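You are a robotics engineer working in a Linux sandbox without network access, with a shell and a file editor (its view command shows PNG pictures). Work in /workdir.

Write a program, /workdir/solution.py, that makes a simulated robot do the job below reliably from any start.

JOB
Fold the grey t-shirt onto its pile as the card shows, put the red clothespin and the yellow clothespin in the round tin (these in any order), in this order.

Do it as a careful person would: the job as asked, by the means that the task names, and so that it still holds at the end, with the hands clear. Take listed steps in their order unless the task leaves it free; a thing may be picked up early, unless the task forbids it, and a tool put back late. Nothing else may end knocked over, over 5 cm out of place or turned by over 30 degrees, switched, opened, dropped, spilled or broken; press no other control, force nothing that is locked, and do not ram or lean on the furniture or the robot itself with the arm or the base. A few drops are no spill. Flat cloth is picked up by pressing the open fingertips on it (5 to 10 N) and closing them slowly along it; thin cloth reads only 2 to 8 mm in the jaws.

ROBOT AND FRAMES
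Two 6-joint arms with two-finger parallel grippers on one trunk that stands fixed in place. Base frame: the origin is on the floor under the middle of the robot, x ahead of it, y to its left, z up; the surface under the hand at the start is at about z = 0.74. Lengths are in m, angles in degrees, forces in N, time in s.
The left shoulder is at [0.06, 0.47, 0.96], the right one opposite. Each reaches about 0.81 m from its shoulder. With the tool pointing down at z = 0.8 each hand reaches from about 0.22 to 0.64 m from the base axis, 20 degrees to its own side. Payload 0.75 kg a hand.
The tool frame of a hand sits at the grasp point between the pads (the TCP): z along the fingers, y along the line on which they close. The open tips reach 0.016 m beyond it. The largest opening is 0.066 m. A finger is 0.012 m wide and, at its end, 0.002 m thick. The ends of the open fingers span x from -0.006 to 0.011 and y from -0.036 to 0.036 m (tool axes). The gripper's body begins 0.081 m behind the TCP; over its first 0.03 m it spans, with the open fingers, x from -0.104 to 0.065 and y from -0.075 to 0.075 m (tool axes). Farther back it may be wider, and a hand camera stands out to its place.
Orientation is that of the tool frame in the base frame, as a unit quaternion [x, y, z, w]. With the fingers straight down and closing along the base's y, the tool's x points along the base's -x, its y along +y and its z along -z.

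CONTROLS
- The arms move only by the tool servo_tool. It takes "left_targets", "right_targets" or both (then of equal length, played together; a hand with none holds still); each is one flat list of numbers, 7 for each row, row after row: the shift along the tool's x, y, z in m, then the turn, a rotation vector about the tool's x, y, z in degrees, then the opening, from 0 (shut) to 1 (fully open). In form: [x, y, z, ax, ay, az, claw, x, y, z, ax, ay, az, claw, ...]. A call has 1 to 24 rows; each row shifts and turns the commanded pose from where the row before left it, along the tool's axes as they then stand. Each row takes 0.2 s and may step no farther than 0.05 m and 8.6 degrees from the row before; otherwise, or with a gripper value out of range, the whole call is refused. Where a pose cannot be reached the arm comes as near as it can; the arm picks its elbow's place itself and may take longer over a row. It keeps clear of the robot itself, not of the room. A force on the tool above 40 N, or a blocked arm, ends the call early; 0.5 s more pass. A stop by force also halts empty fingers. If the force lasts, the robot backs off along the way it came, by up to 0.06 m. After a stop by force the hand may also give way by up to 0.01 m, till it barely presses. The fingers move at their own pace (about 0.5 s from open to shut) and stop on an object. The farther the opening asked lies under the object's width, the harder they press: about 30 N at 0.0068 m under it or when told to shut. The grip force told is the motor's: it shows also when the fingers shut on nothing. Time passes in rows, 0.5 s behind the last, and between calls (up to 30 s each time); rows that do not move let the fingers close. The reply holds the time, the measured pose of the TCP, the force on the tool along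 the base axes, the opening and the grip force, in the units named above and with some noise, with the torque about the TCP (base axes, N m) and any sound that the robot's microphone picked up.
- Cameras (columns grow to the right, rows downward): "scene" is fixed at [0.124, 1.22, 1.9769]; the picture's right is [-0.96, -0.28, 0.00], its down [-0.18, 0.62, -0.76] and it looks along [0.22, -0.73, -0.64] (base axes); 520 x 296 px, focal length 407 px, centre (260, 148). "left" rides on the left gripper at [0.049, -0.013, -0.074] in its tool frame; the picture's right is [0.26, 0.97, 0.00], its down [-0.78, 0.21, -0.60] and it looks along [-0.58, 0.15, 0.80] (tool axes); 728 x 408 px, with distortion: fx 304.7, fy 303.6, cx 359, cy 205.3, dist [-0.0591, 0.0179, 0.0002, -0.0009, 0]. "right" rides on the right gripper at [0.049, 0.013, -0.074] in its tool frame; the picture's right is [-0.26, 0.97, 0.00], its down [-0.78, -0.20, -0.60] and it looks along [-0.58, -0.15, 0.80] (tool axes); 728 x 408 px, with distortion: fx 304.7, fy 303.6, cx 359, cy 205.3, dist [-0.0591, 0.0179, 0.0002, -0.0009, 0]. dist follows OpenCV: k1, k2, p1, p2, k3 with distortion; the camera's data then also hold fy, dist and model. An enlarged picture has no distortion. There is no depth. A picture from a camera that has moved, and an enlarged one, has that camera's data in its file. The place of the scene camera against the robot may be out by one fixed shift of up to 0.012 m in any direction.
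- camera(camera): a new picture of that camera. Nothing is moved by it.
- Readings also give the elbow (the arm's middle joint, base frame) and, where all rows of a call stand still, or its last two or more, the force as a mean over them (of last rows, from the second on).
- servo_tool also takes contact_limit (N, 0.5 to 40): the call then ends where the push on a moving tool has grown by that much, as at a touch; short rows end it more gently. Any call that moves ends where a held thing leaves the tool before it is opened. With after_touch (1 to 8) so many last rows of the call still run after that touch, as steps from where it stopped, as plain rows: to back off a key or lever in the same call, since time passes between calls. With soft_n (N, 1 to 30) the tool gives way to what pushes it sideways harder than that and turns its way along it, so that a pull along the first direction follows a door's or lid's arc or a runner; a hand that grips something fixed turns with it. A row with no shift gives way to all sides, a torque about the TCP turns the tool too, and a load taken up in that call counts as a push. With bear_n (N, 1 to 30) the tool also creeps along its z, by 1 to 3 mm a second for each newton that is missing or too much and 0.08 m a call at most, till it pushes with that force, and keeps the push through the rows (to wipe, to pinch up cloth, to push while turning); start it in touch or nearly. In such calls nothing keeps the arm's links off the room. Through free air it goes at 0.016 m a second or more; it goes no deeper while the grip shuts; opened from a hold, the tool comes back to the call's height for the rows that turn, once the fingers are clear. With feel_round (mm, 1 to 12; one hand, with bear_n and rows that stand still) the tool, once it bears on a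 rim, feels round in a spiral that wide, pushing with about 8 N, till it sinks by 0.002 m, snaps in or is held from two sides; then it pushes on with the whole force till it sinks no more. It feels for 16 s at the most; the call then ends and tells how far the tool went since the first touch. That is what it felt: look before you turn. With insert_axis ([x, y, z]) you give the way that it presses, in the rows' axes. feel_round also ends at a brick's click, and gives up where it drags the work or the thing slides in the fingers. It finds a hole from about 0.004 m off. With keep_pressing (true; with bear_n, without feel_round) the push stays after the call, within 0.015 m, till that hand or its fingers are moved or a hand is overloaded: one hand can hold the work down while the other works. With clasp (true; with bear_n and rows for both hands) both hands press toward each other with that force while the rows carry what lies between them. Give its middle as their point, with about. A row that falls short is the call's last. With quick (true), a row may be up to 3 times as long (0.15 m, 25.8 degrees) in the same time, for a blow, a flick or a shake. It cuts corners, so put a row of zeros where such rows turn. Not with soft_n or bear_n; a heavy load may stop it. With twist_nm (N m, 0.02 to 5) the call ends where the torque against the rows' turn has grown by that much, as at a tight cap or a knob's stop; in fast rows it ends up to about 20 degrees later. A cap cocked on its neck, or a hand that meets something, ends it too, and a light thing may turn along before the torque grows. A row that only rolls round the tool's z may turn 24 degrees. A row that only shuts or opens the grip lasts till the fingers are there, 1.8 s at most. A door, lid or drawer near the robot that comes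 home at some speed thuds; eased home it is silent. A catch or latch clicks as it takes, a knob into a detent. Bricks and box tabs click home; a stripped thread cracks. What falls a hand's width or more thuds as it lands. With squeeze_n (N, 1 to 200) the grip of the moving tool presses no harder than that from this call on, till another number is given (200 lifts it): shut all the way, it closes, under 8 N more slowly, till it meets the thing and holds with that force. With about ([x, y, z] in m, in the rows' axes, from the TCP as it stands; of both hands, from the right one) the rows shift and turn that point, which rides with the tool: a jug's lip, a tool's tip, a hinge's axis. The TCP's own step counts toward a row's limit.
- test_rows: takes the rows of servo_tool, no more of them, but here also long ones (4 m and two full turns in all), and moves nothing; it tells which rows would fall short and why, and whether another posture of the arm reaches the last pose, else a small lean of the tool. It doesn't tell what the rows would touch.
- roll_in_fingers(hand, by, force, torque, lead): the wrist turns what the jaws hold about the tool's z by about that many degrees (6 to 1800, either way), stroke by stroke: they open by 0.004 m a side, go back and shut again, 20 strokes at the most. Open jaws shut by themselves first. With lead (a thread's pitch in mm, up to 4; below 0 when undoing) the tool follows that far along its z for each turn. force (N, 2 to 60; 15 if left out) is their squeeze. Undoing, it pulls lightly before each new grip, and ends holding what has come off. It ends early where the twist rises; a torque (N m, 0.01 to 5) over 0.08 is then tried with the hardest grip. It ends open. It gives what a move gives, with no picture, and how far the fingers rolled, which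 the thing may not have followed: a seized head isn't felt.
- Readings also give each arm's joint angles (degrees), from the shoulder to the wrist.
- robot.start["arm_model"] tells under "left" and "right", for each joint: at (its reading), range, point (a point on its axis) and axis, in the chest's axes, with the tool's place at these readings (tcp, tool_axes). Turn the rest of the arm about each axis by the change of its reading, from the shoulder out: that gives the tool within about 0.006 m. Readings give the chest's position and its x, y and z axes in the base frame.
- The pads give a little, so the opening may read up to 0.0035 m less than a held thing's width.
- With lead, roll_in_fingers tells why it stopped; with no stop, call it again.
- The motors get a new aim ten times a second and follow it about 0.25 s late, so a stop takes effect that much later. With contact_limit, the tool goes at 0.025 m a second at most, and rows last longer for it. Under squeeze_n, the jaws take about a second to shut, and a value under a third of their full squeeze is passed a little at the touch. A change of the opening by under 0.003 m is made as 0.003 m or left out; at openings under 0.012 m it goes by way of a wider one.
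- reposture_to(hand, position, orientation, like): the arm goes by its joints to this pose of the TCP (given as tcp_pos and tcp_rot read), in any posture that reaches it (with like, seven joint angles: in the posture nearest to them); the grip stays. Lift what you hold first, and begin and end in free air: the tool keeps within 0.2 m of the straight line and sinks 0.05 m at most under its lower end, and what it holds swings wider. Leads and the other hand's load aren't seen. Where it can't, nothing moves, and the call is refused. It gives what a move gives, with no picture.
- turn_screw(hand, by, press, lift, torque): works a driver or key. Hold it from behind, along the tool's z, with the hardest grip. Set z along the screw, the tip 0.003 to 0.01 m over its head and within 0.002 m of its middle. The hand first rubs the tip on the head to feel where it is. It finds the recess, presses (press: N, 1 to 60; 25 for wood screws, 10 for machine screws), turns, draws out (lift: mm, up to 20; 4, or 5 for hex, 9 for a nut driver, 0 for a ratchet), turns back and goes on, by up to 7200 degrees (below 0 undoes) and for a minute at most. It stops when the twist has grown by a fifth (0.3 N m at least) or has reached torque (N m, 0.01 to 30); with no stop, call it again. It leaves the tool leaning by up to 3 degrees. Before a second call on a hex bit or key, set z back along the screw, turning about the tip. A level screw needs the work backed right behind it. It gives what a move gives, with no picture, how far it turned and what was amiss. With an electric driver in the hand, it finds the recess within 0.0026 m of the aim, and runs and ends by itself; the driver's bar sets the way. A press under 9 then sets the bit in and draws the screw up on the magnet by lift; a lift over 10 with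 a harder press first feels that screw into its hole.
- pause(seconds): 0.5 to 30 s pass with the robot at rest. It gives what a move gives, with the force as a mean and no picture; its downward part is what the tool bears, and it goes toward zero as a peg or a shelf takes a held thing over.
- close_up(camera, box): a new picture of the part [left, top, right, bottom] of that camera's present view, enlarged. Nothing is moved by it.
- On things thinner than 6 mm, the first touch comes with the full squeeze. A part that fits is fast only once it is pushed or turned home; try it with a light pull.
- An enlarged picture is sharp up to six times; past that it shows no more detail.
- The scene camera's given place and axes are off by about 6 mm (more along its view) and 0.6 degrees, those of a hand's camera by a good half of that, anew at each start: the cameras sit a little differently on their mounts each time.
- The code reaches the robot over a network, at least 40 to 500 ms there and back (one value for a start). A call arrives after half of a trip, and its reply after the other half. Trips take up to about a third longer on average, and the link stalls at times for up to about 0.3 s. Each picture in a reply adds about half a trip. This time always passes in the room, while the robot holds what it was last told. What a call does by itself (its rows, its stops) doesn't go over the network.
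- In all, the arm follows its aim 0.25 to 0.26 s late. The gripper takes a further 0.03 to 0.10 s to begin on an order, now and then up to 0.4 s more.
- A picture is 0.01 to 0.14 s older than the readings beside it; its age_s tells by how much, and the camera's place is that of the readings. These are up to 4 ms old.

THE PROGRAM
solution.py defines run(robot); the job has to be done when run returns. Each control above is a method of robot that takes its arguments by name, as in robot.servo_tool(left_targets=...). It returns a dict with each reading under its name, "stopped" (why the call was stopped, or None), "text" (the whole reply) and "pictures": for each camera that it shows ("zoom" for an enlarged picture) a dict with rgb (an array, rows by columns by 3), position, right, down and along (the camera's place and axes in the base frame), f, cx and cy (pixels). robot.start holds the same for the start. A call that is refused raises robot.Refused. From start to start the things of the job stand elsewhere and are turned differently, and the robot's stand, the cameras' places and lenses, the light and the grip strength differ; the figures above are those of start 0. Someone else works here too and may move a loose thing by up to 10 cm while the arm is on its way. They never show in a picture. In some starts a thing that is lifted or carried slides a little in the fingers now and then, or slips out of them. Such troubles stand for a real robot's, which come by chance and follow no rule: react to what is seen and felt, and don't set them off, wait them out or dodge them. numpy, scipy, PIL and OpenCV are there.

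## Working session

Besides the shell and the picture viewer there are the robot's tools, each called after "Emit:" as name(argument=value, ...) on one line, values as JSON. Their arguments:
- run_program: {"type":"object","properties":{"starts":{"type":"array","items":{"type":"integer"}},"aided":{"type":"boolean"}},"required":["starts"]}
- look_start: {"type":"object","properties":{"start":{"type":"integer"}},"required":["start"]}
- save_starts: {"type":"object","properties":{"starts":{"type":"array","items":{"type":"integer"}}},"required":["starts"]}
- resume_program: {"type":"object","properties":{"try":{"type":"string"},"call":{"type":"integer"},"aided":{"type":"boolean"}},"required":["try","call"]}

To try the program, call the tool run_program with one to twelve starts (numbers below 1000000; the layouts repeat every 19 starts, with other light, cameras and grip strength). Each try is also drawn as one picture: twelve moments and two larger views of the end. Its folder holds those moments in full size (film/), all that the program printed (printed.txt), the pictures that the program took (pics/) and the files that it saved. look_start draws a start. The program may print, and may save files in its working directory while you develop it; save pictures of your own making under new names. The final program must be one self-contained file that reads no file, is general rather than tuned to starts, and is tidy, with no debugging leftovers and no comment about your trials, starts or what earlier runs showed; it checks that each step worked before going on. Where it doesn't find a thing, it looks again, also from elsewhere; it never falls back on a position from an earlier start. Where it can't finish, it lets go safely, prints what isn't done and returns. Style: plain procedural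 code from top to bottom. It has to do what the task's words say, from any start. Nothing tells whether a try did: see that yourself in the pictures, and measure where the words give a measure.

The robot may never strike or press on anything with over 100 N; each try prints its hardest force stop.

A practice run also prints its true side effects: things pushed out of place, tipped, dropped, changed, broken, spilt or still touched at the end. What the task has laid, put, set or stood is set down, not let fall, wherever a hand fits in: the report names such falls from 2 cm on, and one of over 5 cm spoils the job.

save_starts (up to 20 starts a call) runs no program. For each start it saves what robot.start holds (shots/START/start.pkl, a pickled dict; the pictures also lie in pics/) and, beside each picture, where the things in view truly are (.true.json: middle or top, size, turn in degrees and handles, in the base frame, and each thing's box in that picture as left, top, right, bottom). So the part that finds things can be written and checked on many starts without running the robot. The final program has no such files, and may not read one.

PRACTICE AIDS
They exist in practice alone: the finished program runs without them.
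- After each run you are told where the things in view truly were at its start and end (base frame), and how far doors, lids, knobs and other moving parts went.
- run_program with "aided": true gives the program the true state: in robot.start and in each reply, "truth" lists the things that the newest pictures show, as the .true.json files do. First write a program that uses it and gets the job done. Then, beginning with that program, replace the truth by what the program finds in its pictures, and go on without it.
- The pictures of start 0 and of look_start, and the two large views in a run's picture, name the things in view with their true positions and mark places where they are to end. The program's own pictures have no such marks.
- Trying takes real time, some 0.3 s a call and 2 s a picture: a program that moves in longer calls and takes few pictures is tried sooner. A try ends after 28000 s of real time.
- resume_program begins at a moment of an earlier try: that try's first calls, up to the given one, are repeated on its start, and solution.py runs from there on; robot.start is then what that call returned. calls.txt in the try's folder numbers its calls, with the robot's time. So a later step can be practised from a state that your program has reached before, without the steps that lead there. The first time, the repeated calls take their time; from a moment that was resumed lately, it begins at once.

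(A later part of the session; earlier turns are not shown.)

```bash
cd /workdir; cat src/e_shirt.py src/f_run.py dev/dbg.py dev/wrap.py dev/var1.py dev/seq.py dev/sheet.py dev/tl.py dev/mont.py dev/big.py
```

```text
# ---------------------------------------------------------------- spreading the shirt

def near_end():
    return max(0.27, S["near"] + 0.015)


def take_both_ends(shirt):
    """Hang the shirt from the right hand by a corner and drag it out; the left hand takes its other end."""
    grip = just_inside(shirt["mask"], outermost(shirt["mask"], 85))
    if span("right", grip[0]) > 0.8:
        grip = just_inside(shirt["mask"], outermost(shirt["mask"], -90))
    if span("right", grip[0]) > 0.68:
        if not pinch({"left": grip}):
            return False
        move({"left": held_at("left", (0.37, 0.07), 0.05)}, {"left": held_at("left", (0.35, 0.07), 0.015)})
        let_go("left")
        shirt = see_shirt("right", aside="left")
        if shirt is None:
            return False
        grip = just_inside(shirt["mask"], outermost(shirt["mask"], 130))
    if not pinch({"right": grip}):
        return False
    if not move({"right": held_at("right", (0.42, 0.05), 0.59), "left": posture("left", ASIDE)}, {"rows": 3},
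                {"right": held_at("right", (0.4, -0.33), 0.3), "left": posture("left", OVERVIEW), "step": 0.04}):
        return False
    shirt = see_shirt("left")
    if shirt is None or not holds("right"):
        return False
    tail = outermost(shirt["mask"], 90)
    return tail[1] > -0.08 and pinch({"left": just_inside(shirt["mask"], tail)})


def lay_by_side():
    """Lay the shirt, held at a shoulder and a corner of the hem, with its collar to the left."""
    width = min(length(tips_of("left") - tips_of("right")), 0.42)
    if lay(S["spot"][1], max(width, 0.38), (0.3, 0.4), near_end()):
        let_go(*HANDS)


def open_out(shirt):
    """From a heap, lay the shirt again and again; each lay shows the corner that the next one needs.

    Held by a sleeve and the opposite hem corner it shows the other sleeve and its shoulder,
    and held by both sleeves it shows the hem.
    """
    if not take_both_ends(shirt):
        return
    free = "left"
    for _ in range(6):
        if not lay(min(0.04, S["left"] - 0.285), WIDE, (0.24, 0.31), near_end()):
            return
        end = tips_of(free)
        let_go(free)
        shirt = see_shirt(free)
        if shirt is None or not holds(other(free)):
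            return
        fits = {way: fit_pattern(shirt, range(way - 20, way + 21, 4), near_end() + 0.1) for way in (-45, 45, 180)}
        way = min(fits, key=lambda way: fits[way]["gap"])
        fit = fits[way]
        if fit["gap"] > 0.012 or fit["edge"] < 0.2:
            return
        if way == 180:
            if free == "left":
                if not pinch({"left": (end + vec(0.008, -0.008), 0, 90)}):
                    return
                let_go("right")
            hand, corner, free = "right", corner_near(shirt, fit, (-0.17, 0), (-1, -1)), "left"
        elif way == 45 and free == "left":
            if pinch({"left": just_inside(shirt["mask"], corner_near(shirt, fit, (0.09, 0.44), (0.44, 0.9)))}):
                turn_with_cloth("left")
                lay_by_side()
            return
        elif way == -45 * SIDE[free]:
            side = np.sign(way)
            hand, corner, free = free, corner_near(shirt, fit, vec(side, 1) * SLEEVE_TIP, (side, 0)), "right"
        else:
            return
        if not pinch({hand: just_inside(shirt["mask"], corner)}):
            return


def lay_over(shirt, fit):
    """Take the far shoulder and hem corner and lay the shirt again, which smooths it and turns it over."""
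    shoulder, hem = corner_near(shirt, fit, (0.09, 0.44), (0.44, 0.9)), corner_near(shirt, fit, HEM_CORNER, (1, -1))
    if pinch({"left": just_inside(shirt["mask"], shoulder), "right": just_inside(shirt["mask"], hem)}):
        turn_with_cloth(*HANDS)
        lay_by_side()


# ---------------------------------------------------------------- folding

WIDE = 0.52
FOLDED_WIDTH = 0.208


def in_pattern(fit, points):
    return (np.asarray(points) - fit["hem"]) @ np.array([-across(fit["up"]), fit["up"]]).T


def fold_near_side(shirt, fit):
    """Lift the shirt, which lies face up, by its far fold line and lay it face down with that side folded in."""
    line = on_pattern(fit, [(FOLDED_WIDTH / 2 - 0.003, along) for along in np.arange(-0.05, 0.5, CELL)])
    line = line[value_at(shirt["mask"], line)]
    shoulder, hem = line[-1] - 0.022 * fit["up"], line[0] + 0.018 * fit["up"]
    closing = heading(fit["up"]) + 90
    if not pinch({"left": (shoulder, closing, 10), "right": (hem, closing, 10)}):
        return False
    turn_with_cloth(*HANDS)
    if not lay(S["spot"][1] - 0.012, length(shoulder - hem), (0.25, 0.35), S["spot"][0] - 0.085):
        return False
    let_go(*HANDS)
    return True


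def near_fold(shirt, fit):
    """Two points of the near fold, at the hem and at the shoulder; None if it isn't straight and in its place."""
    sideways, along = in_pattern(fit, outline(shirt["mask"])).T
    edge = (sideways < 0) & (along > 0.04) & (along < 0.39)
    if edge.sum() < 100:
        return None
    line = np.polyfit(along[edge], sideways[edge], 1)
    ends = np.array([(np.polyval(line, a), a) for a in (0.0, 0.43)])
    crooked = np.percentile(np.abs(np.polyval(line, along[edge]) - sideways[edge]), 95)
    if crooked > 0.015 or np.abs(ends[:, 0] + FOLDED_WIDTH / 2).max() > 0.028:
        return None
    return on_pattern(fit, ends)


def fold_far_side(shirt, fit, near_edge):
    """Take the far sleeve and hem corner and fold them in."""
    inward = across(unit(near_edge[1] - near_edge[0]))
    corners = {"left": corner_near(shirt, fit, SLEEVE_TIP, (1, 0)), "right": corner_near(shirt, fit, HEM_CORNER, (1, -1))}
    grips = {h: just_inside(shirt["mask"], corner) for h, corner in corners.items()}
    grips["right"] = grips["right"][0], heading(inward), 10
    if not pinch(grips):
        return False
    arms = {h: (near_edge[0] - grips[h][0]) @ inward - FOLDED_WIDTH for h in HANDS}

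    def swung(angle):
        c, s = toward(angle)
        return {h: held_at(h, grips[h][0] + arms[h] * (1 - c) * inward, 0.02 + 0.6 * s * arms[h]) for h in HANDS}

    if not move(*[dict(swung(angle), step=0.03) for angle in range(45, 181, 45)]) or not holds(*HANDS):
        return False
    let_go(*HANDS)
    return True


def box_of(mask):
    """Middle, the way to the left end, length and width of the rectangle round a mask, and how well it is filled."""
    middle, size, angle = cv2.minAreaRect(outline(mask).astype(np.float32))
    turn = wrap(angle - 90, 90) + 90
    up = toward(turn)
    return {"middle": np.array(middle, float), "up": up, "length": np.ptp(outline(mask) @ up),
            "width": np.ptp(outline(mask) @ across(up)), "full": area(mask) / (size[0] * size[1])}


def end_of(mask, box, way):
    """The middle of the left (1) or right (-1) end of a folded shirt."""
    line = box["middle"] + way * np.arange(0, 0.3, CELL)[:, None] * box["up"]
    return line[value_at(mask, line)][-1]


def fold_hem(shirt):
    """Lift the hem, which draws the collar within reach, and lay it up to the collar."""
    box = box_of(shirt["mask"])
    up, hem = box["up"], end_of(shirt["mask"], box, -1)
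    if not pinch({"right": (hem + 0.016 * up, heading(up), 0)}):
        return False
    top = hem + 0.01 * up
    if not move({"right": held_at("right", top, 0.25), "left": posture("left", OVERVIEW), "step": 0.035}):
        return False
    shirt = see_shirt("left")
    if shirt is None or not holds("right"):
        return False
    points = GRID[shirt["mask"]]
    far = np.percentile(points @ up, 99.8)
    middle = np.median(points[np.abs(points @ up - far + 0.06) < 0.02] @ across(up))
    goal = (far - 0.045) * up + middle * across(up)
    arc = [{"right": held_at("right", top + share * (goal - top), above), "step": 0.03}
           for share, above in ((0.45, 0.19), (0.8, 0.1), (1.0, 0.025))]
    if not move(*arc) or not holds("right"):
        return False
    let_go("right")
    return True


PILE_TOP, PILE_LENGTH = 0.041, 0.235


def put_on_pile(shirt):
    """Take the folded shirt by its fold, turn it over as it hangs and draw it onto the pile."""
    box = box_of(shirt["mask"])
    up, fold = box["up"], end_of(shirt["mask"], box, -1)
    if not pinch({"right": (fold + 0.016 * up, heading(up), 0)}, width=0.75, floor=0.003):
        return False
    pile, collar = S["pile"]["middle"], S["pile"]["collar"]
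    way = [{"right": held_at("right", fold + 0.08 * up, 0.17), "step": 0.035},
           {"right": held_at("right", fold + 0.1 * up, 0.33), "step": 0.035}]
    S["closing"]["right"] += wrap(heading(-collar) - heading(up))
    way += [{"right": held_at("right", pile + 0.17 * collar, PILE_TOP + 0.29), "step": 0.035}, {"rows": 3}]
    if not move(*way) or not holds("right"):
        return False
    edge = pile - (PILE_LENGTH / 2 - 0.016) * collar
    move({"right": held_at("right", pile + 0.16 * collar, PILE_TOP + 0.2), "step": 0.03},
         {"right": held_at("right", edge + 0.03 * collar, PILE_TOP + 0.04), "step": 0.03})
    move({"right": held_at("right", edge + lag("right")[:2], PILE_TOP + 0.016), "step": 0.015})
    let_go("right")
    return True


def fold_shirt():
    """Spread the shirt, fold it as the card shows and put it on its pile."""
    for _ in range(8):
        put_down()
        shirt = see_shirt(*HANDS)
        if shirt is None:
            return False
        fit = fit_pattern(shirt, range(70, 115, 2), near_end() + 0.1)
        if fit["gap"] > 0.016 or fit["edge"] < 0.5:
            open_out(shirt)
        elif fit["gap"] > 0.007 or area(shirt["print"]) < 0.002:
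            lay_over(shirt, fit)
        elif fold_near_side(shirt, fit) and finish_folding():
            return True
    return False


def finish_folding():
    shirt = see_shirt(*HANDS)
    if shirt is None:
        return False
    fit = fit_pattern(shirt, range(76, 105, 1), S["spot"][0] - 0.06)
    near_edge = near_fold(shirt, fit)
    if near_edge is None or fit["gap"] > 0.008 or not fold_far_side(shirt, fit, near_edge):
        return False
    shirt = see_shirt(*HANDS)
    if shirt is None or not fold_hem(shirt):
        return False
    shirt = see_shirt(*HANDS)
    return shirt is not None and put_on_pile(shirt)
# ---------------------------------------------------------------- the job

def run(robot):
    begin(robot)
    missing = survey()
    if missing:
        print("Nothing done; not found:", ", ".join(missing))
        return
    clear_work_area()
    if not fold_shirt():
        print("The shirt is not folded onto its pile.")
    put_down()
    S["heap"] = S["pile"]["mask"]
    if "tin home" in S and not bring("tin", S["tin home"]):
        print("The tin is not back in its place.")
    onto = 0.004
    for pin in PINS:
        if put_in_tin(pin, onto):
            del S["things"][pin]
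            onto += 0.011
        else:
            print("The", pin, "clothespin is not in the tin.")
    rise(HANDS, 0.2)
# ---- development only
import os, pickle, time, json
_call = call
LOG = []
T0 = time.time()
def call(name, **arguments):
    t = time.time()
    reply = _call(name, **arguments)
    LOG.append((name, arguments, {k: v for k, v in reply.items() if k != "pictures"}, time.time() - t))
    if reply.get("truth"): S["truth"] = reply["truth"]
    if reply.get("stopped") or "out of reach" in reply.get("text", ""):
        note("STOP", name, reply.get("stopped"), reply["text"][:160].replace("\n", " "), reply["text"][-200:].replace("\n", " "))
    return reply
def note(*a):
    with np.printoptions(precision=4, suppress=True, linewidth=200), open("notes.txt", "a") as f:
        print(f"#{len(LOG)} t={S['reply']['t']:.0f} real={time.time()-T0:.0f}", *a, file=f)
def keep(name, obj):
    pickle.dump(obj, open(f"{len(LOG):03d}_{name}.pkl", "wb"))
def startno():
    import re
    return int(re.search(r"start(\d+)", os.getcwd()).group(1))
def thing(name, truth=None):
    for t in truth or S["truth"]:
        if t["name"] == name: return t
def dump():
    pickle.dump(LOG, open("log.pkl", "wb"))
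# ---- development wrappers
LIMIT = 4200
_call2 = call
def call(name, **a):
    if time.time() - T0 > LIMIT and not S.get("over"):
        S["over"] = 1; raise RuntimeError("time")
    return _call2(name, **a)
def tr(tag=""):
    t = [t for t in S.get("truth") or [] if t["name"] == "grey t-shirt"]
    if t: note(tag, {k: v for k, v in t[0].items() if k not in ("name", "box")})
def snap(tag, centre=(0.45, 0.0, 0.85), r=0.42):
    c = S["robot"].start["pictures"].get("scene") or S.get("scene")
    if c is None: c = call("camera", camera="scene")["pictures"]["scene"]
    S["scene"] = c
    d = (vec(*centre) - c["position"]) @ np.array([c["right"], c["down"], c["along"]]).T
    u, v, s = c["cx"] + c["f"] * d[0] / d[2], c["cy"] + c["f"] * d[1] / d[2], c["f"] * r / d[2]
    H, W = c["rgb"].shape[:2]
    box = [int(max(u - s, 0)), int(max(v - 0.75 * s, 0)), int(min(u + s, W)), int(min(v + 0.75 * s, H))]
    try:
        im = call("close_up", camera="scene", box=box)["pictures"]["zoom"]["rgb"]
        cv2.imwrite(f"{len(LOG):03d}_{tag}.jpg", im[..., ::-1])
    except S["robot"].Refused as e: note("snap refused", e)
def state(): return {k: v for k, v in S.items() if k not in ("robot", "reply", "scene")}
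_find_shirt = find_shirt
def find_shirt(views, *a, **k):
    if "things" in S: keep("see", (views, state())); tr("see")
    return _find_shirt(views, *a, **k)
def logged(name, show=lambda r: r, after=None):
    f = globals()[name]
    def g(*a, **k):
        note(">", name)
        r = f(*a, **k)
        note("<", name, show(r))
        if after: after()
        return r
    globals()[name] = g
_fit = fit_pattern
def fit_pattern(*a):
    f = _fit(*a); note("fit", round(heading(f["up"])), f["hem"], "gap", round(f["gap"], 4), "edge", round(f["edge"], 2), "print", round(area(a[0]["print"]), 4)); return f
_try = try_pinch
def try_pinch(grips, *a):
    t = time.time(); _try(grips, *a)
    note("pinch", a, "real", round(time.time() - t), [(h, g[0], round(S["closing"].get(h, 0)), "lean", round(np.degrees(np.arccos(min(1, -where(h)[1][2, 2])))), "op", opening(h), S["reply"][h + "_grasp_force"], "tips", fingertips(*where(h))) for h, g in grips.items()])
_move = move
def move(*way, **k):
    ok = _move(*way, **k)
    held = [h for h in HANDS if holds(h) and h in S["closing"] and S.get("snaps")]
    if held and any(h in w for w in way for h in held) and max(height(h) for h in held) > 0.15:
        p = np.mean([fingertips(*where(h)) for h in held], axis=0)
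        snap("hang", (p[0], p[1], (p[2] + TABLE) / 2), 0.42 if len(held) > 1 else 0.28)
    return ok
_let_go = let_go
def let_go(*hands):
    if hands and S.get("snaps") == 2:
        p = np.mean([fingertips(*where(h)) for h in hands], axis=0); snap("release", p + (0.04, 0, 0), 0.3)
        note("release at", [fingertips(*where(h)) for h in hands], [opening(h) for h in hands])
    _let_go(*hands)
def see_pile():
    views = [v for q in (SURVEY[6], SURVEY[7]) for v in views_from(q, ["right"])] + look_at("right", S["pile"]["middle"], 0.45)
    keep("pile", (views, state())); tr("pile"); snap("pile", at(S["pile"]["middle"], 0.78), 0.2)
def setsnaps(n): return lambda: S.update(snaps=n)
for n in ("take_both_ends", "open_out", "lay_over", "near_fold", "fold_far_side", "fold_hem", "box_of", "bring", "put_in_tin", "is_in_tin", "fold_shirt"): logged(n)
logged("put_on_pile", after=see_pile)
logged("clear_work_area", lambda r: S["things"], after=setsnaps(1))
_near = fold_near_side
def fold_near_side(*a):
    S["snaps"] = 2; note("> fold_near_side"); r = _near(*a); note("< fold_near_side", r); return r
_run = run
def run(robot):
    try:
        variant(startno()); _run(robot)
    except Exception:
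        import traceback
        note(traceback.format_exc()); print("EXC")
    finally:
        dump()
def variant(k):
    globals()["WIDE"] = (0.5, 0.53)[k % 2]
"""seq.py run starts [w] [first] [count]: all 'see' charts of runs, one row a start"""
import sys; sys.path.insert(0,'/workdir/dev')
from sheet import *
run,ks=sys.argv[1],sys.argv[2].split(','); w=int(sys.argv[3]) if len(sys.argv)>3 else 240
a=int(sys.argv[4]) if len(sys.argv)>4 else 1; n=int(sys.argv[5]) if len(sys.argv)>5 else 8
ims=[]
for k in ks:
    fs=sorted(glob.glob(f'/workdir/runs/{run}_start{k}/*_see.pkl'))
    for i in range(a,a+n):
        im=tile(run,k,'see',i,box=(.17,.75,-.34,.38))
        if i<len(fs): cv2.putText(im,'#'+os.path.basename(fs[i])[:3],(3,40),0,0.7,(0,0,255),2)
        ims.append(im)
mont(ims,'/workdir/v/a.png',int(sys.argv[6]) if len(sys.argv)>6 else n,w)
"""sheet.py run tags starts : charts of kept views"""
exec(open('/workdir/dev/ld.py').read())
def load(run,k,tag,n=0):
    fs=sorted(glob.glob(f'/workdir/runs/{run}_start{k}/*_{tag}.pkl'))
    if len(fs)<=n: return None
    V,s=pickle.load(open(fs[n],'rb')); S.clear(); S.update(s)
    for v in V: v.setdefault('other',(vec(0,0,5),np.eye(3)))
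    return V
def tile(run,k,tag,n=0,box=(.14,.74,-.36,.40),gain=1.6):
    V=load(run,k,tag,n)
    if V is None: return np.zeros((int((box[1]-box[0])/CELL),int((box[3]-box[2])/CELL),3),np.uint8)
    sh=find_shirt(V); c=merged([chart(v,TABLE+.004) for v in V]); im=np.ascontiguousarray(255*(c['rgb']/255)**(1/gain)*c['seen'][...,None])
    if sh: draw(im,outline(sh['mask']),(0,255,255))
    t=[t for t in S.get('truth',[]) if t['name']=='grey t-shirt']
    if t and 'own_corners' in t[0]:
        for p,col in zip(t[0]['own_corners']+[t[0]['neck']],[(255,0,0),(0,0,255),(0,200,255),(255,120,0),(0,255,0)]): dot(im,p[:2],col)
    return show(im,f'{k} {tag}',box)
if __name__=='__main__':
    run,tags,ks=sys.argv[1],sys.argv[2].split(','),sys.argv[3].split(',')
    w=int(sys.argv[4]) if len(sys.argv)>4 else 380
    mont([tile(run,k,t) for k in ks for t in tags],'/workdir/v/a.png',len(tags) if len(tags)>2 else 4,w)
import pickle,sys,numpy as np
L=pickle.load(open(f'/workdir/runs/{sys.argv[1]}/log.pkl','rb')); a0,a1=int(sys.argv[2]),int(sys.argv[3]); pt=0
for i,(n,a,r,t) in enumerate(L,1):
    if 't' not in r:
        if a0<=i<=a1: print(i,n,'real %.0f'%t)
        continue
    if a0<=i<=a1:
        rows=len(a.get('left_targets',a.get('right_targets',[])))//7
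        hs=''.join(h[0] for h in('left','right') if h+'_targets' in a)
        print(i,n[:6],hs,rows,'t %.1f'%r['t'],'extra %.1f'%(r['t']-pt-rows*.2),'real %.0f'%t,*[f"{h[0]} {np.round(r[h+'_tcp_pos'],3)} {r[h+'_opening']} {r[h+'_grasp_force']}" for h in('left','right') if h+'_targets' in a],(r['stopped'] or '')[:70])
    pt=r['t']
import sys,cv2,numpy as np,glob,os
def mont(fs,out,cols=3,w=640):
    ims=[]
    for f in fs:
        im=cv2.imread(f) if isinstance(f,str) else f
        if im is None: continue
        im=cv2.resize(im,(w,int(round(w*im.shape[0]/im.shape[1]))),interpolation=cv2.INTER_AREA if im.shape[1]>w else cv2.INTER_CUBIC)
        if isinstance(f,str): cv2.putText(im,f.replace('runs/','').replace('pics/','').replace('.png','').replace('/workdir/',''),(3,13),0,0.45,(0,255,0),1,cv2.LINE_AA)
        ims.append(im)
    H=max(i.shape[0] for i in ims)
    ims=[np.pad(i,((0,H-i.shape[0]),(0,0),(0,0))) for i in ims]
    while len(ims)%cols: ims.append(ims[0]*0)
    cv2.imwrite(out,np.vstack([np.hstack(ims[i:i+cols]) for i in range(0,len(ims),cols)]))
if __name__=='__main__':
    mont(sys.argv[3:],'/workdir/v/a.png',int(sys.argv[1]),int(sys.argv[2]))
import sys; sys.path.insert(0,'/workdir/dev')
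from sheet import *
def fine(V,box,z=TABLE+.004,res=0.0007):
    X,Y=np.meshgrid(np.arange(box[1],box[0],-res),np.arange(box[3],box[2],-res),indexing='ij'); P=np.dstack([X,Y,X*0+z]); best=np.full(X.shape,9.); out=np.zeros(X.shape+(3,),np.uint8)
    for v in V:
        px,place=pixels_of(v,P); sl=np.hypot(X-place[0],Y-place[1])/(place[2]-z); ok=(cv2.remap(v['clear'],px,None,cv2.INTER_NEAREST)>0)&(sl<best)
        out[ok]=cv2.remap(v['picture']['rgb'],px,None,cv2.INTER_CUBIC)[ok]; best[ok]=sl[ok]
    out=(255*(out/255)**0.6).astype(np.uint8)[...,::-1].copy()
    for x in np.arange(np.ceil(box[0]/.05)*.05,box[1],.05):
        for y in np.arange(np.ceil(box[2]/.05)*.05,box[3],.05): cv2.circle(out,(int((box[3]-y)/res),int((box[1]-x)/res)),1,(0,0,255),-1)
        cv2.putText(out,'%.2f'%x,(0,int((box[1]-x)/res)+4),0,.4,(255,0,0),1)
    for y in np.arange(np.ceil(box[2]/.05)*.05,box[3],.05): cv2.putText(out,'%.2f'%y,(int((box[3]-y)/res)-14,10),0,.4,(255,0,0),1)
    return out
if __name__=='__main__':
    ims=[]
    for a in sys.argv[1:]:
        r,k,t,*n=a.split(':'); ims.append(fine(load(r,k,t,int(n[0]) if n else 0),(.18,.72,-.3,.34)))
    mont(ims,'/workdir/v/a.png',2,ims[0].shape[1])
```

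```bash
cd /workdir; python dev/seq.py 009 10,11,14,15,17,18 260 1 7; grep -h STOP runs/009_start*/notes.txt | cut -c1-170
```

```text
#113 t=230 real=2096 STOP servo_tool stopped in row 5 (left hand): the force on the tool passed its limit at 66 N (the readings are from after the stop); the commanded po
#141 t=306 real=2859 STOP servo_tool stopped in row 5 (left hand): the force on the tool passed its limit at 54 N (the readings are from after the stop); the commanded po
#121 t=248 real=2390 STOP servo_tool stopped in row 5 (left hand): the force on the tool passed its limit at 46 N (the readings are from after the stop); the commanded po
#130 t=302 real=2487 STOP servo_tool stopped in row 6 (right hand): the force on the tool passed its limit at 46 N (the readings are from after the stop); the commanded p
#159 t=388 real=3641 STOP servo_tool stopped in row 9 (left hand): the held thing left the tool; the commanded pose is now the measured one t: 388.2 left_tcp_pos: [0.5279
#171 t=419 real=3857 STOP servo_tool stopped in row 9 (left hand): the held thing left the tool; the commanded pose is now the measured one t: 418.8 left_tcp_pos: [0.3805
#70 t=128 real=241 STOP servo_tool stopped in row 8 (right hand): the held thing left the tool; the commanded pose is now the measured one t: 127.7 left_tcp_pos: [0.2281,
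#87 t=175 real=1225 STOP servo_tool stopped in row 8 (left hand): the held thing left the tool; the commanded pose is now the measured one t: 174.9 left_tcp_pos: [0.4065,
#97 t=205 real=1526 STOP servo_tool stopped in row 6 (right hand): the force on the tool passed its limit at 44 N (the readings are from after the stop); the commanded po
#159 t=380 real=3834 STOP servo_tool stopped in row 5 (left hand): the force on the tool passed its limit at 47 N (the readings are from after the stop); the commanded po
#163 t=391 real=3973 STOP servo_tool stopped in row 6 (right hand): the held thing left the tool; the commanded pose is now the measured one t: 391.0 left_tcp_pos: [0.294
#107 t=229 real=2020 STOP servo_tool stopped in row 9 (left hand): the force on the tool passed its limit at 44 N (the readings are from after the stop); the commanded po
#106 t=219 real=1613 STOP servo_tool stopped in row 9 (right hand): the held thing left the tool; the commanded pose is now the measured one t: 218.7 left_tcp_pos: [0.271
#125 t=268 real=2257 STOP servo_tool stopped in row 5 (left hand): the force on the tool passed its limit at 47 N (the readings are from after the stop); the commanded po
#94 t=192 real=1483 STOP servo_tool stopped in row 8 (right hand): the held thing left the tool; the commanded pose is now the measured one t: 191.9 left_tcp_pos: [0.2656
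#113 t=246 real=2208 STOP servo_tool stopped in row 7 (right hand): the force on the tool passed its limit at 48 N (the readings are from after the stop); the commanded p
#130 t=297 real=2815 STOP servo_tool stopped in row 5 (left hand): the force on the tool passed its limit at 51 N (the readings are from after the stop); the commanded po
#141 t=331 real=3099 STOP servo_tool stopped in row 7 (left hand): the held thing left the tool; the commanded pose is now the measured one t: 330.6 left_tcp_pos: [0.4989
#153 t=361 real=3292 STOP servo_tool stopped in row 5 (left hand): the held thing left the tool; the commanded pose is now the measured one t: 360.7 left_tcp_pos: [0.3919
#165 t=395 real=3575 STOP servo_tool stopped in row 5 (left hand): the force on the tool passed its limit at 49 N (the readings are from after the stop); the commanded po
#177 t=430 real=3865 STOP servo_tool stopped in row 6 (left hand): the force on the tool passed its limit at 47 N (the readings are from after the stop); the commanded po
#189 t=460 real=4048 STOP servo_tool stopped in row 5 (left hand): the force on the tool passed its limit at 46 N (the readings are from after the stop); the commanded po
#124 t=275 real=2627 STOP servo_tool stopped in row 8 (right hand): the held thing left the tool; the commanded pose is now the measured one t: 275.2 left_tcp_pos: [0.235
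#145 t=336 real=3263 STOP servo_tool stopped in row 5 (left hand): the force on the tool passed its limit at 53 N (the readings are from after the stop); the commanded po
#104 t=230 real=1691 STOP servo_tool stopped in row 8 (right hand): the held thing left the tool; the commanded pose is now the measured one t: 230.2 left_tcp_pos: [0.274
#145 t=332 real=2863 STOP servo_tool stopped in row 8 (right hand): the held thing left the tool; the commanded pose is now the measured one t: 331.7 left_tcp_pos: [0.231
#158 t=363 real=3201 STOP servo_tool stopped in row 9 (right hand): the held thing left the tool; the commanded pose is now the measured one t: 362.6 left_tcp_pos: [0.229
#172 t=393 real=3600 STOP servo_tool stopped in row 6 (right hand): the held thing left the tool; the commanded pose is now the measured one t: 392.6 left_tcp_pos: [0.227
#85 t=176 real=348 STOP servo_tool stopped in row 9 (right hand): the held thing left the tool; the commanded pose is now the measured one t: 175.9 left_tcp_pos: [0.242, 
#132 t=307 real=2414 STOP servo_tool stopped in row 6 (left hand): the held thing left the tool; the commanded pose is now the measured one t: 307.4 left_tcp_pos: [0.3904
#177 t=439 real=3389 STOP servo_tool stopped in row 5 (left hand): the force on the tool passed its limit at 48 N (the readings are from after the stop); the commanded po
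#189 t=473 real=3693 STOP servo_tool stopped in row 5 (left hand): the force on the tool passed its limit at 47 N (the readings are from after the stop); the commanded po
#201 t=509 real=3934 STOP servo_tool stopped in row 6 (left hand): the held thing left the tool; the commanded pose is now the measured one t: 509.1 left_tcp_pos: [0.3657
#95 t=182 real=326 STOP servo_tool stopped in row 8 (right hand): the held thing left the tool; the commanded pose is now the measured one t: 182.3 left_tcp_pos: [0.2451,
#135 t=298 real=2165 STOP servo_tool stopped in row 4 (left hand): the force on the tool passed its limit at 40 N (the readings are from after the stop); the commanded po
#143 t=321 real=2344 STOP servo_tool stopped in row 8 (right hand): the held thing left the tool; the commanded pose is now the measured one t: 320.7 left_tcp_pos: [0.356
#180 t=420 real=3578 STOP servo_tool stopped in row 9 (right hand): the held thing left the tool; the commanded pose is now the measured one t: 419.9 left_tcp_pos: [0.243
```

View /workdir/v/a.png

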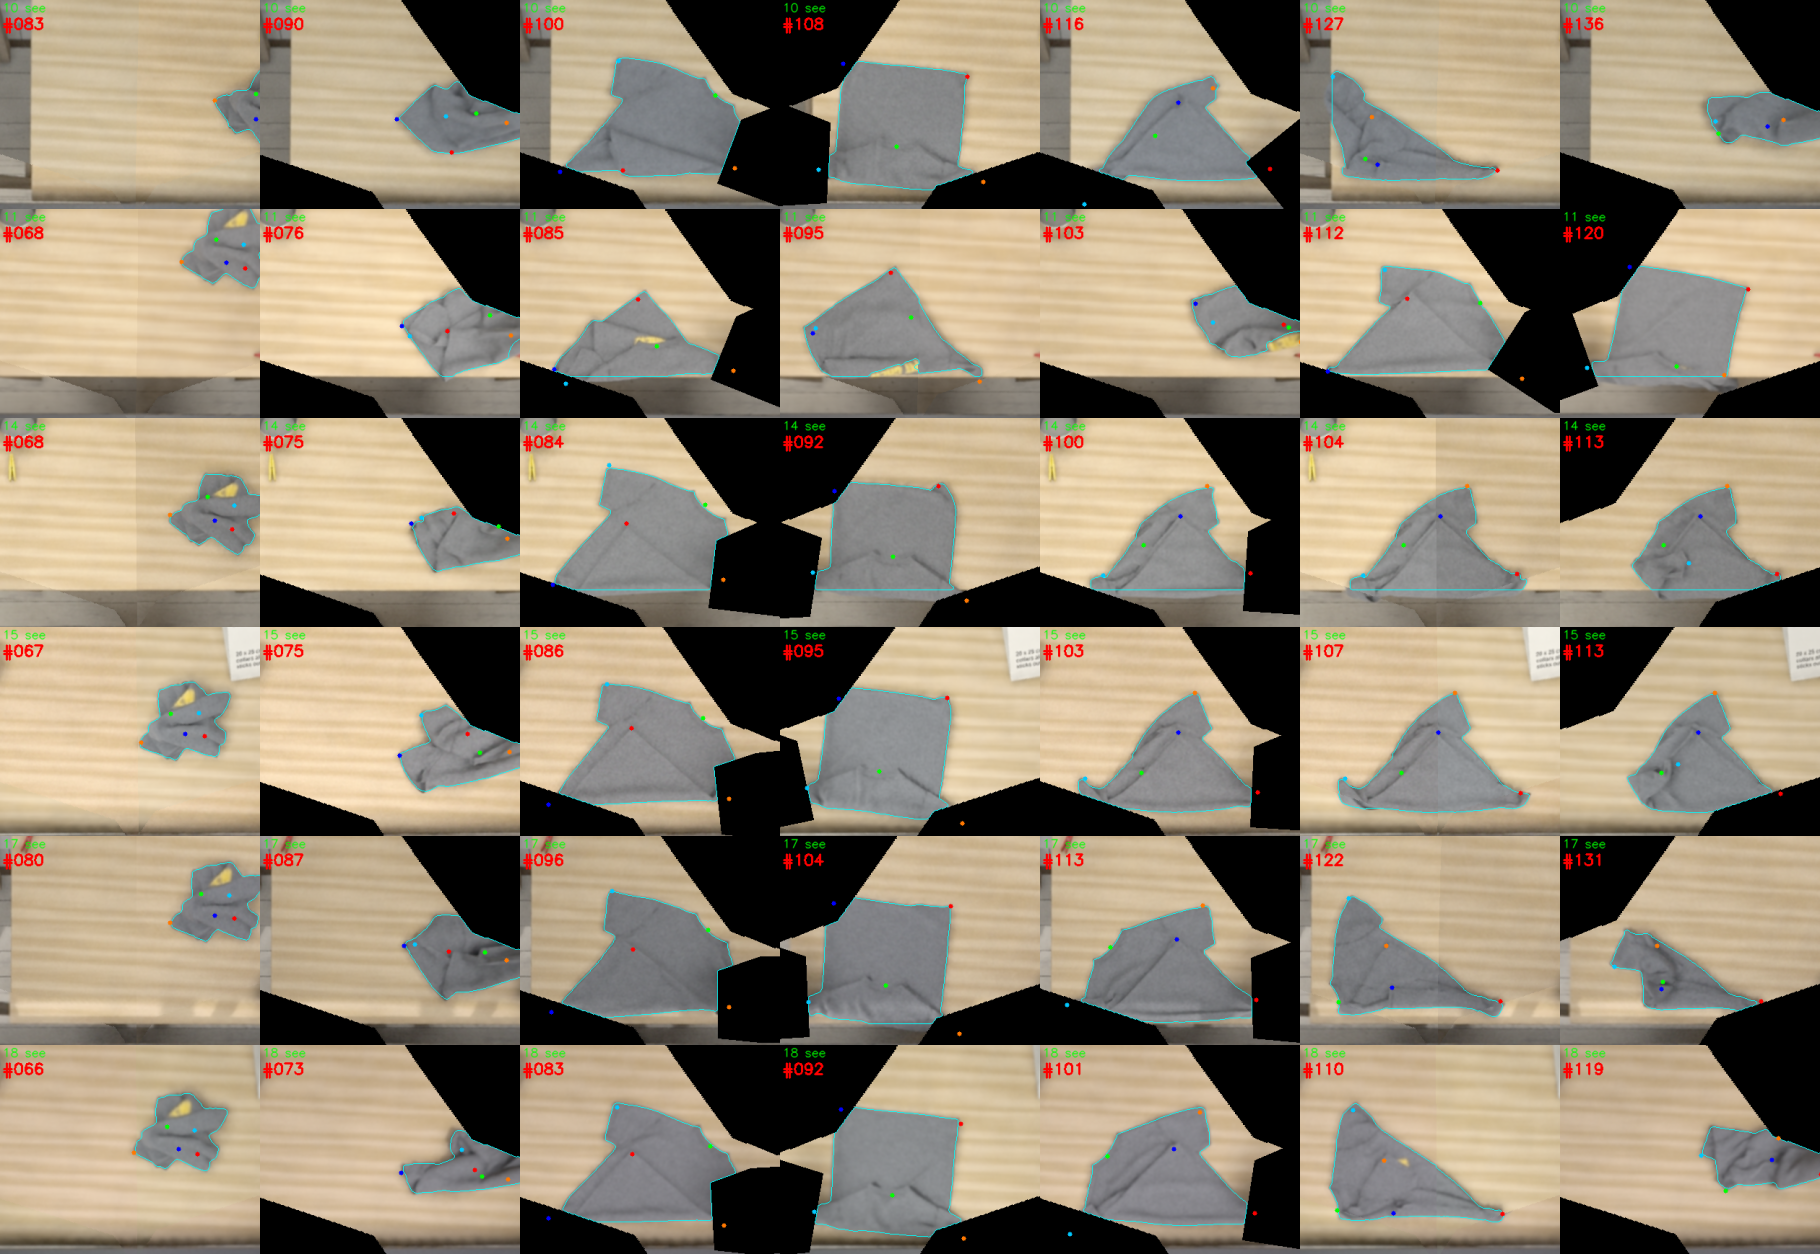

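```bash
cd /workdir; ls runs/009_start17/*.jpg runs/009_start18/*.jpg runs/009_start5/*.jpg; python dev/mont.py 4 460 $(ls runs/009_start17/*hang.jpg | head -6) $(ls runs/009_start18/*hang.jpg | head -6); sed -n 1,200p runs/009_start17/notes.txt | grep -v "see {" | cut -c1-220 | tail -45
```

```text
runs/009_start17/085_hang.jpg
runs/009_start17/090_hang.jpg
runs/009_start17/092_hang.jpg
runs/009_start17/100_hang.jpg
runs/009_start17/109_hang.jpg
runs/009_start17/117_hang.jpg
runs/009_start17/136_hang.jpg
runs/009_start17/148_hang.jpg
runs/009_start17/160_hang.jpg
runs/009_start17/165_hang.jpg
runs/009_start17/167_hang.jpg
runs/009_start18/071_hang.jpg
runs/009_start18/076_hang.jpg
runs/009_start18/078_hang.jpg
runs/009_start18/087_hang.jpg
runs/009_start18/097_hang.jpg
runs/009_start18/105_hang.jpg
runs/009_start18/117_hang.jpg
runs/009_start18/122_hang.jpg
runs/009_start18/124_hang.jpg
runs/009_start18/133_hang.jpg
runs/009_start18/144_hang.jpg
runs/009_start18/156_hang.jpg
runs/009_start18/168_hang.jpg
runs/009_start18/180_hang.jpg
runs/009_start18/192_hang.jpg
runs/009_start5/089_hang.jpg
runs/009_start5/094_hang.jpg
runs/009_start5/096_hang.jpg
runs/009_start5/105_hang.jpg
runs/009_start5/114_hang.jpg
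runs/009_start5/123_hang.jpg
runs/009_start5/135_hang.jpg
runs/009_start5/146_hang.jpg
runs/009_start5/157_hang.jpg
runs/009_start5/168_hang.jpg
runs/009_start5/180_hang.jpg
runs/009_start5/192_hang.jpg
runs/009_start5/204_hang.jpg
#157 t=361 real=3342 pinch (0.6, 6.0, 0.0) real 153 [('right', array([0.3801, 0.0544]), 170, 'lean', 9, 'op', 0.0061, 3.8, 'tips', array([0.3799, 0.0536, 0.771 ]))]
#165 t=383 real=3690 pinch (0.6, 6.0, 0.0) real 207 [('left', array([ 0.4136, -0.0999]), 14, 'lean', 25, 'op', 0.003, 33.2, 'tips', array([ 0.4068, -0.0955,  0.7557]))]
#165 t=383 real=3690 < take_both_ends True
#171 t=397 real=3927 fit -65 [0.0988 0.1245] gap 0.0129 edge 0.25 print 0.0
#171 t=397 real=3927 fit 65 [ 0.0948 -0.3125] gap 0.0142 edge 0.25 print 0.0
#171 t=397 real=3927 fit 160 [ 0.4081 -0.1987] gap 0.0147 edge 0.25 print 0.0
#171 t=397 real=3927 < open_out None
#175 t=404 real=3968 fit 82 [ 0.176  -0.3678] gap 0.0082 edge 0.25 print 0.0
#175 t=404 real=3968 > open_out
#175 t=404 real=3968 > take_both_ends
#178 t=420 real=4060 pinch (0.6, 6.0, 0.0) real 92 [('left', array([0.3206, 0.1932]), -31, 'lean', 2, 'op', 0.0034, 33.0, 'tips', array([0.3136, 0.198 , 0.7605]))]
#185 t=446 real=4313 pinch (0.6, 6.0, 0.0) real 168 [('right', array([0.2846, 0.1299]), -175, 'lean', 18, 'op', 0.003, 33.1, 'tips', array([0.2827, 0.1286, 0.7682]))]
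#185 t=446 real=4313 Traceback (most recent call last):
  File "solution.py", line 1375, in run
    variant(startno()); _run(robot)
                        ~~~~^^^^^^^
  File "solution.py", line 1261, in run
    if not fold_shirt():
           ~~~~~~~~~~^^
  File "solution.py", line 1336, in g
    r = f(*a, **k)
  File "solution.py", line 1229, in fold_shirt
    open_out(shirt)
    ~~~~~~~~^^^^^^^
  File "solution.py", line 1336, in g
    r = f(*a, **k)
  File "solution.py", line 1054, in open_out
    if not take_both_ends(shirt):
           ~~~~~~~~~~~~~~^^^^^^^
  File "solution.py", line 1336, in g
    r = f(*a, **k)
  File "solution.py", line 1031, in take_both_ends
    if not move({"right": held_at("right", (0.42, 0.05), 0.59), "left": posture("left", ASIDE)}, {"rows": 3},
           ~~~~^^^^^^^^^^^^^^^^^^^^^^^^^^^^^^^^^^^^^^^^^^^^^^^^^^^^^^^^^^^^^^^^^^^^^^^^^^^^^^^^^^^^^^^^^^^^^^
                {"right": held_at("right", (0.4, -0.33), 0.3), "left": posture("left", OVERVIEW), "step": 0.04}):
                ^^^^^^^^^^^^^^^^^^^^^^^^^^^^^^^^^^^^^^^^^^^^^^^^^^^^^^^^^^^^^^^^^^^^^^^^^^^^^^^^^^^^^^^^^^^^^^^^
  File "solution.py", line 1350, in move
    ok = _move(*way, **k)
  File "solution.py", line 239, in move
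    reply = call("servo_tool", **targets, **options)
  File "solution.py", line 1310, in call
    S["over"] = 1; raise RuntimeError("time")
                   ^^^^^^^^^^^^^^^^^^^^^^^^^^
RuntimeError: time
```

View /workdir/v/a.png

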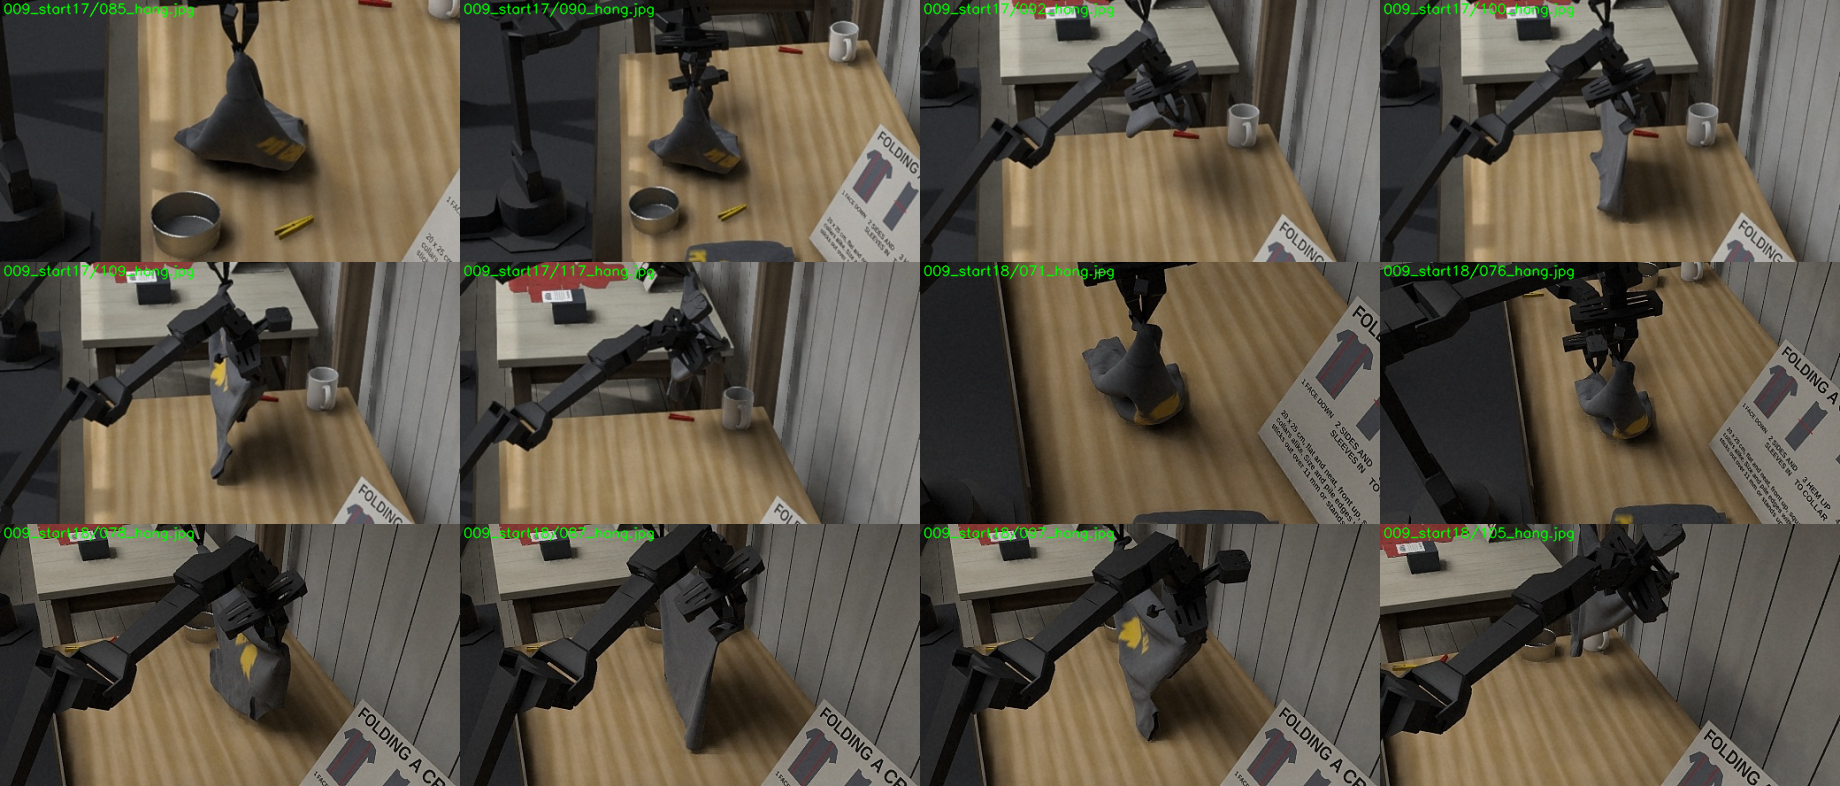

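```bash
cd /workdir; python dev/big.py 009:17:see:5 009:17:see:6 009:18:see:5 009:18:see:6; grep -v "see {" runs/009_start17/notes.txt | cut -c1-200 | sed -n 12,45p
```

```text
#80 t=132 real=200 > take_both_ends
#82 t=147 real=381 pinch (0.6, 6.0, 0.0) real 181 [('right', array([ 0.5121, -0.118 ]), -180, 'lean', 0, 'op', 0.0034, 33.2, 'tips', array([ 0.5122, -0.1173,  0.7697]))]
#90 t=169 real=760 pinch (0.6, 6.0, 0.0) real 220 [('left', array([ 0.4439, -0.0452]), 14, 'lean', 17, 'op', 0.0032, 32.6, 'tips', array([ 0.4403, -0.046 ,  0.7664]))]
#90 t=169 real=760 < take_both_ends True
#96 t=183 real=1027 fit -45 [0.1694 0.1706] gap 0.0055 edge 0.68 print 0.0
#96 t=183 real=1027 fit 65 [ 0.2268 -0.2485] gap 0.0232 edge 0.68 print 0.0
#96 t=183 real=1027 fit 168 [ 0.557  -0.0438] gap 0.0129 edge 0.68 print 0.0
#98 t=196 real=1212 pinch (0.6, 6.0, 0.0) real 184 [('left', array([0.5718, 0.1192]), 92, 'lean', 11, 'op', 0.0034, 27.6, 'tips', array([0.5686, 0.1176, 0.7673]))]
#104 t=211 real=1484 fit -37 [0.1523 0.2424] gap 0.0158 edge 0.67 print 0.0
#104 t=211 real=1484 fit 33 [ 0.1391 -0.0413] gap 0.0135 edge 0.67 print 0.0
#104 t=211 real=1484 fit 176 [0.5654 0.076 ] gap 0.0017 edge 0.67 print 0.0
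#106 t=219 real=1613 STOP servo_tool stopped in row 9 (right hand): the held thing left the tool; the commanded pose is now the measured one t: 218.7 left_tcp_pos: [0.2713, 0.3025, 0.7748] left_tcp_ro
#107 t=220 real=1645 pinch (0.6, 6.0, 0.0) real 161 [('right', array([ 0.5353, -0.0756]), 92, 'lean', 14, 'op', 0.0034, 31.7, 'tips', array([ 0.5343, -0.0752,  0.7571]))]
#113 t=232 real=1847 fit -61 [0.1725 0.2692] gap 0.0249 edge 0.56 print 0.0
#113 t=232 real=1847 fit 49 [ 0.1371 -0.1496] gap 0.0045 edge 0.56 print 0.0
#113 t=232 real=1847 fit -160 [0.5001 0.0907] gap 0.0132 edge 0.56 print 0.0
#115 t=245 real=2076 pinch (0.6, 6.0, 0.0) real 228 [('left', array([0.4729, 0.125 ]), 120, 'lean', 2, 'op', 0.0027, 33.4, 'tips', array([0.4669, 0.1258, 0.758 ]))]
#119 t=255 real=2225 < open_out None
#122 t=258 real=2233 fit 76 [ 0.2004 -0.0792] gap 0.0271 edge 0.51 print 0.0
#122 t=258 real=2233 > open_out
#122 t=258 real=2233 > take_both_ends
#125 t=268 real=2257 STOP servo_tool stopped in row 5 (left hand): the force on the tool passed its limit at 47 N (the readings are from after the stop); the commanded pose is now the measured one t: 
#126 t=274 real=2327 pinch (0.6, 6.0, 0.0) real 94 [('left', array([0.3487, 0.2722]), 7, 'lean', 1, 'op', 0.0034, 7.6, 'tips', array([0.342 , 0.2734, 0.7621]))]
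#133 t=294 real=2510 pinch (0.6, 6.0, 0.0) real 98 [('right', array([0.2973, 0.1291]), 171, 'lean', 18, 'op', 0.0068, 22.9, 'tips', array([0.3001, 0.1283, 0.771 ]))]
#138 t=302 real=2652 < take_both_ends False
#138 t=302 real=2652 < open_out None
#143 t=313 real=2767 fit 74 [ 0.1526 -0.3131] gap 0.014 edge 0.32 print 0.0
#143 t=313 real=2767 > open_out
#143 t=313 real=2767 > take_both_ends
#145 t=327 real=2948 pinch (0.6, 6.0, 0.0) real 181 [('right', array([ 0.4162, -0.0052]), 165, 'lean', 3, 'op', 0.0067, 12.2, 'tips', array([ 0.4153, -0.0027,  0.7716]))]
#150 t=335 real=3069 < take_both_ends False
#150 t=335 real=3069 < open_out None
#155 t=345 real=3189 fit 78 [ 0.1642 -0.297 ] gap 0.0174 edge 0.37 print 0.0
#155 t=345 real=3189 > open_out
```

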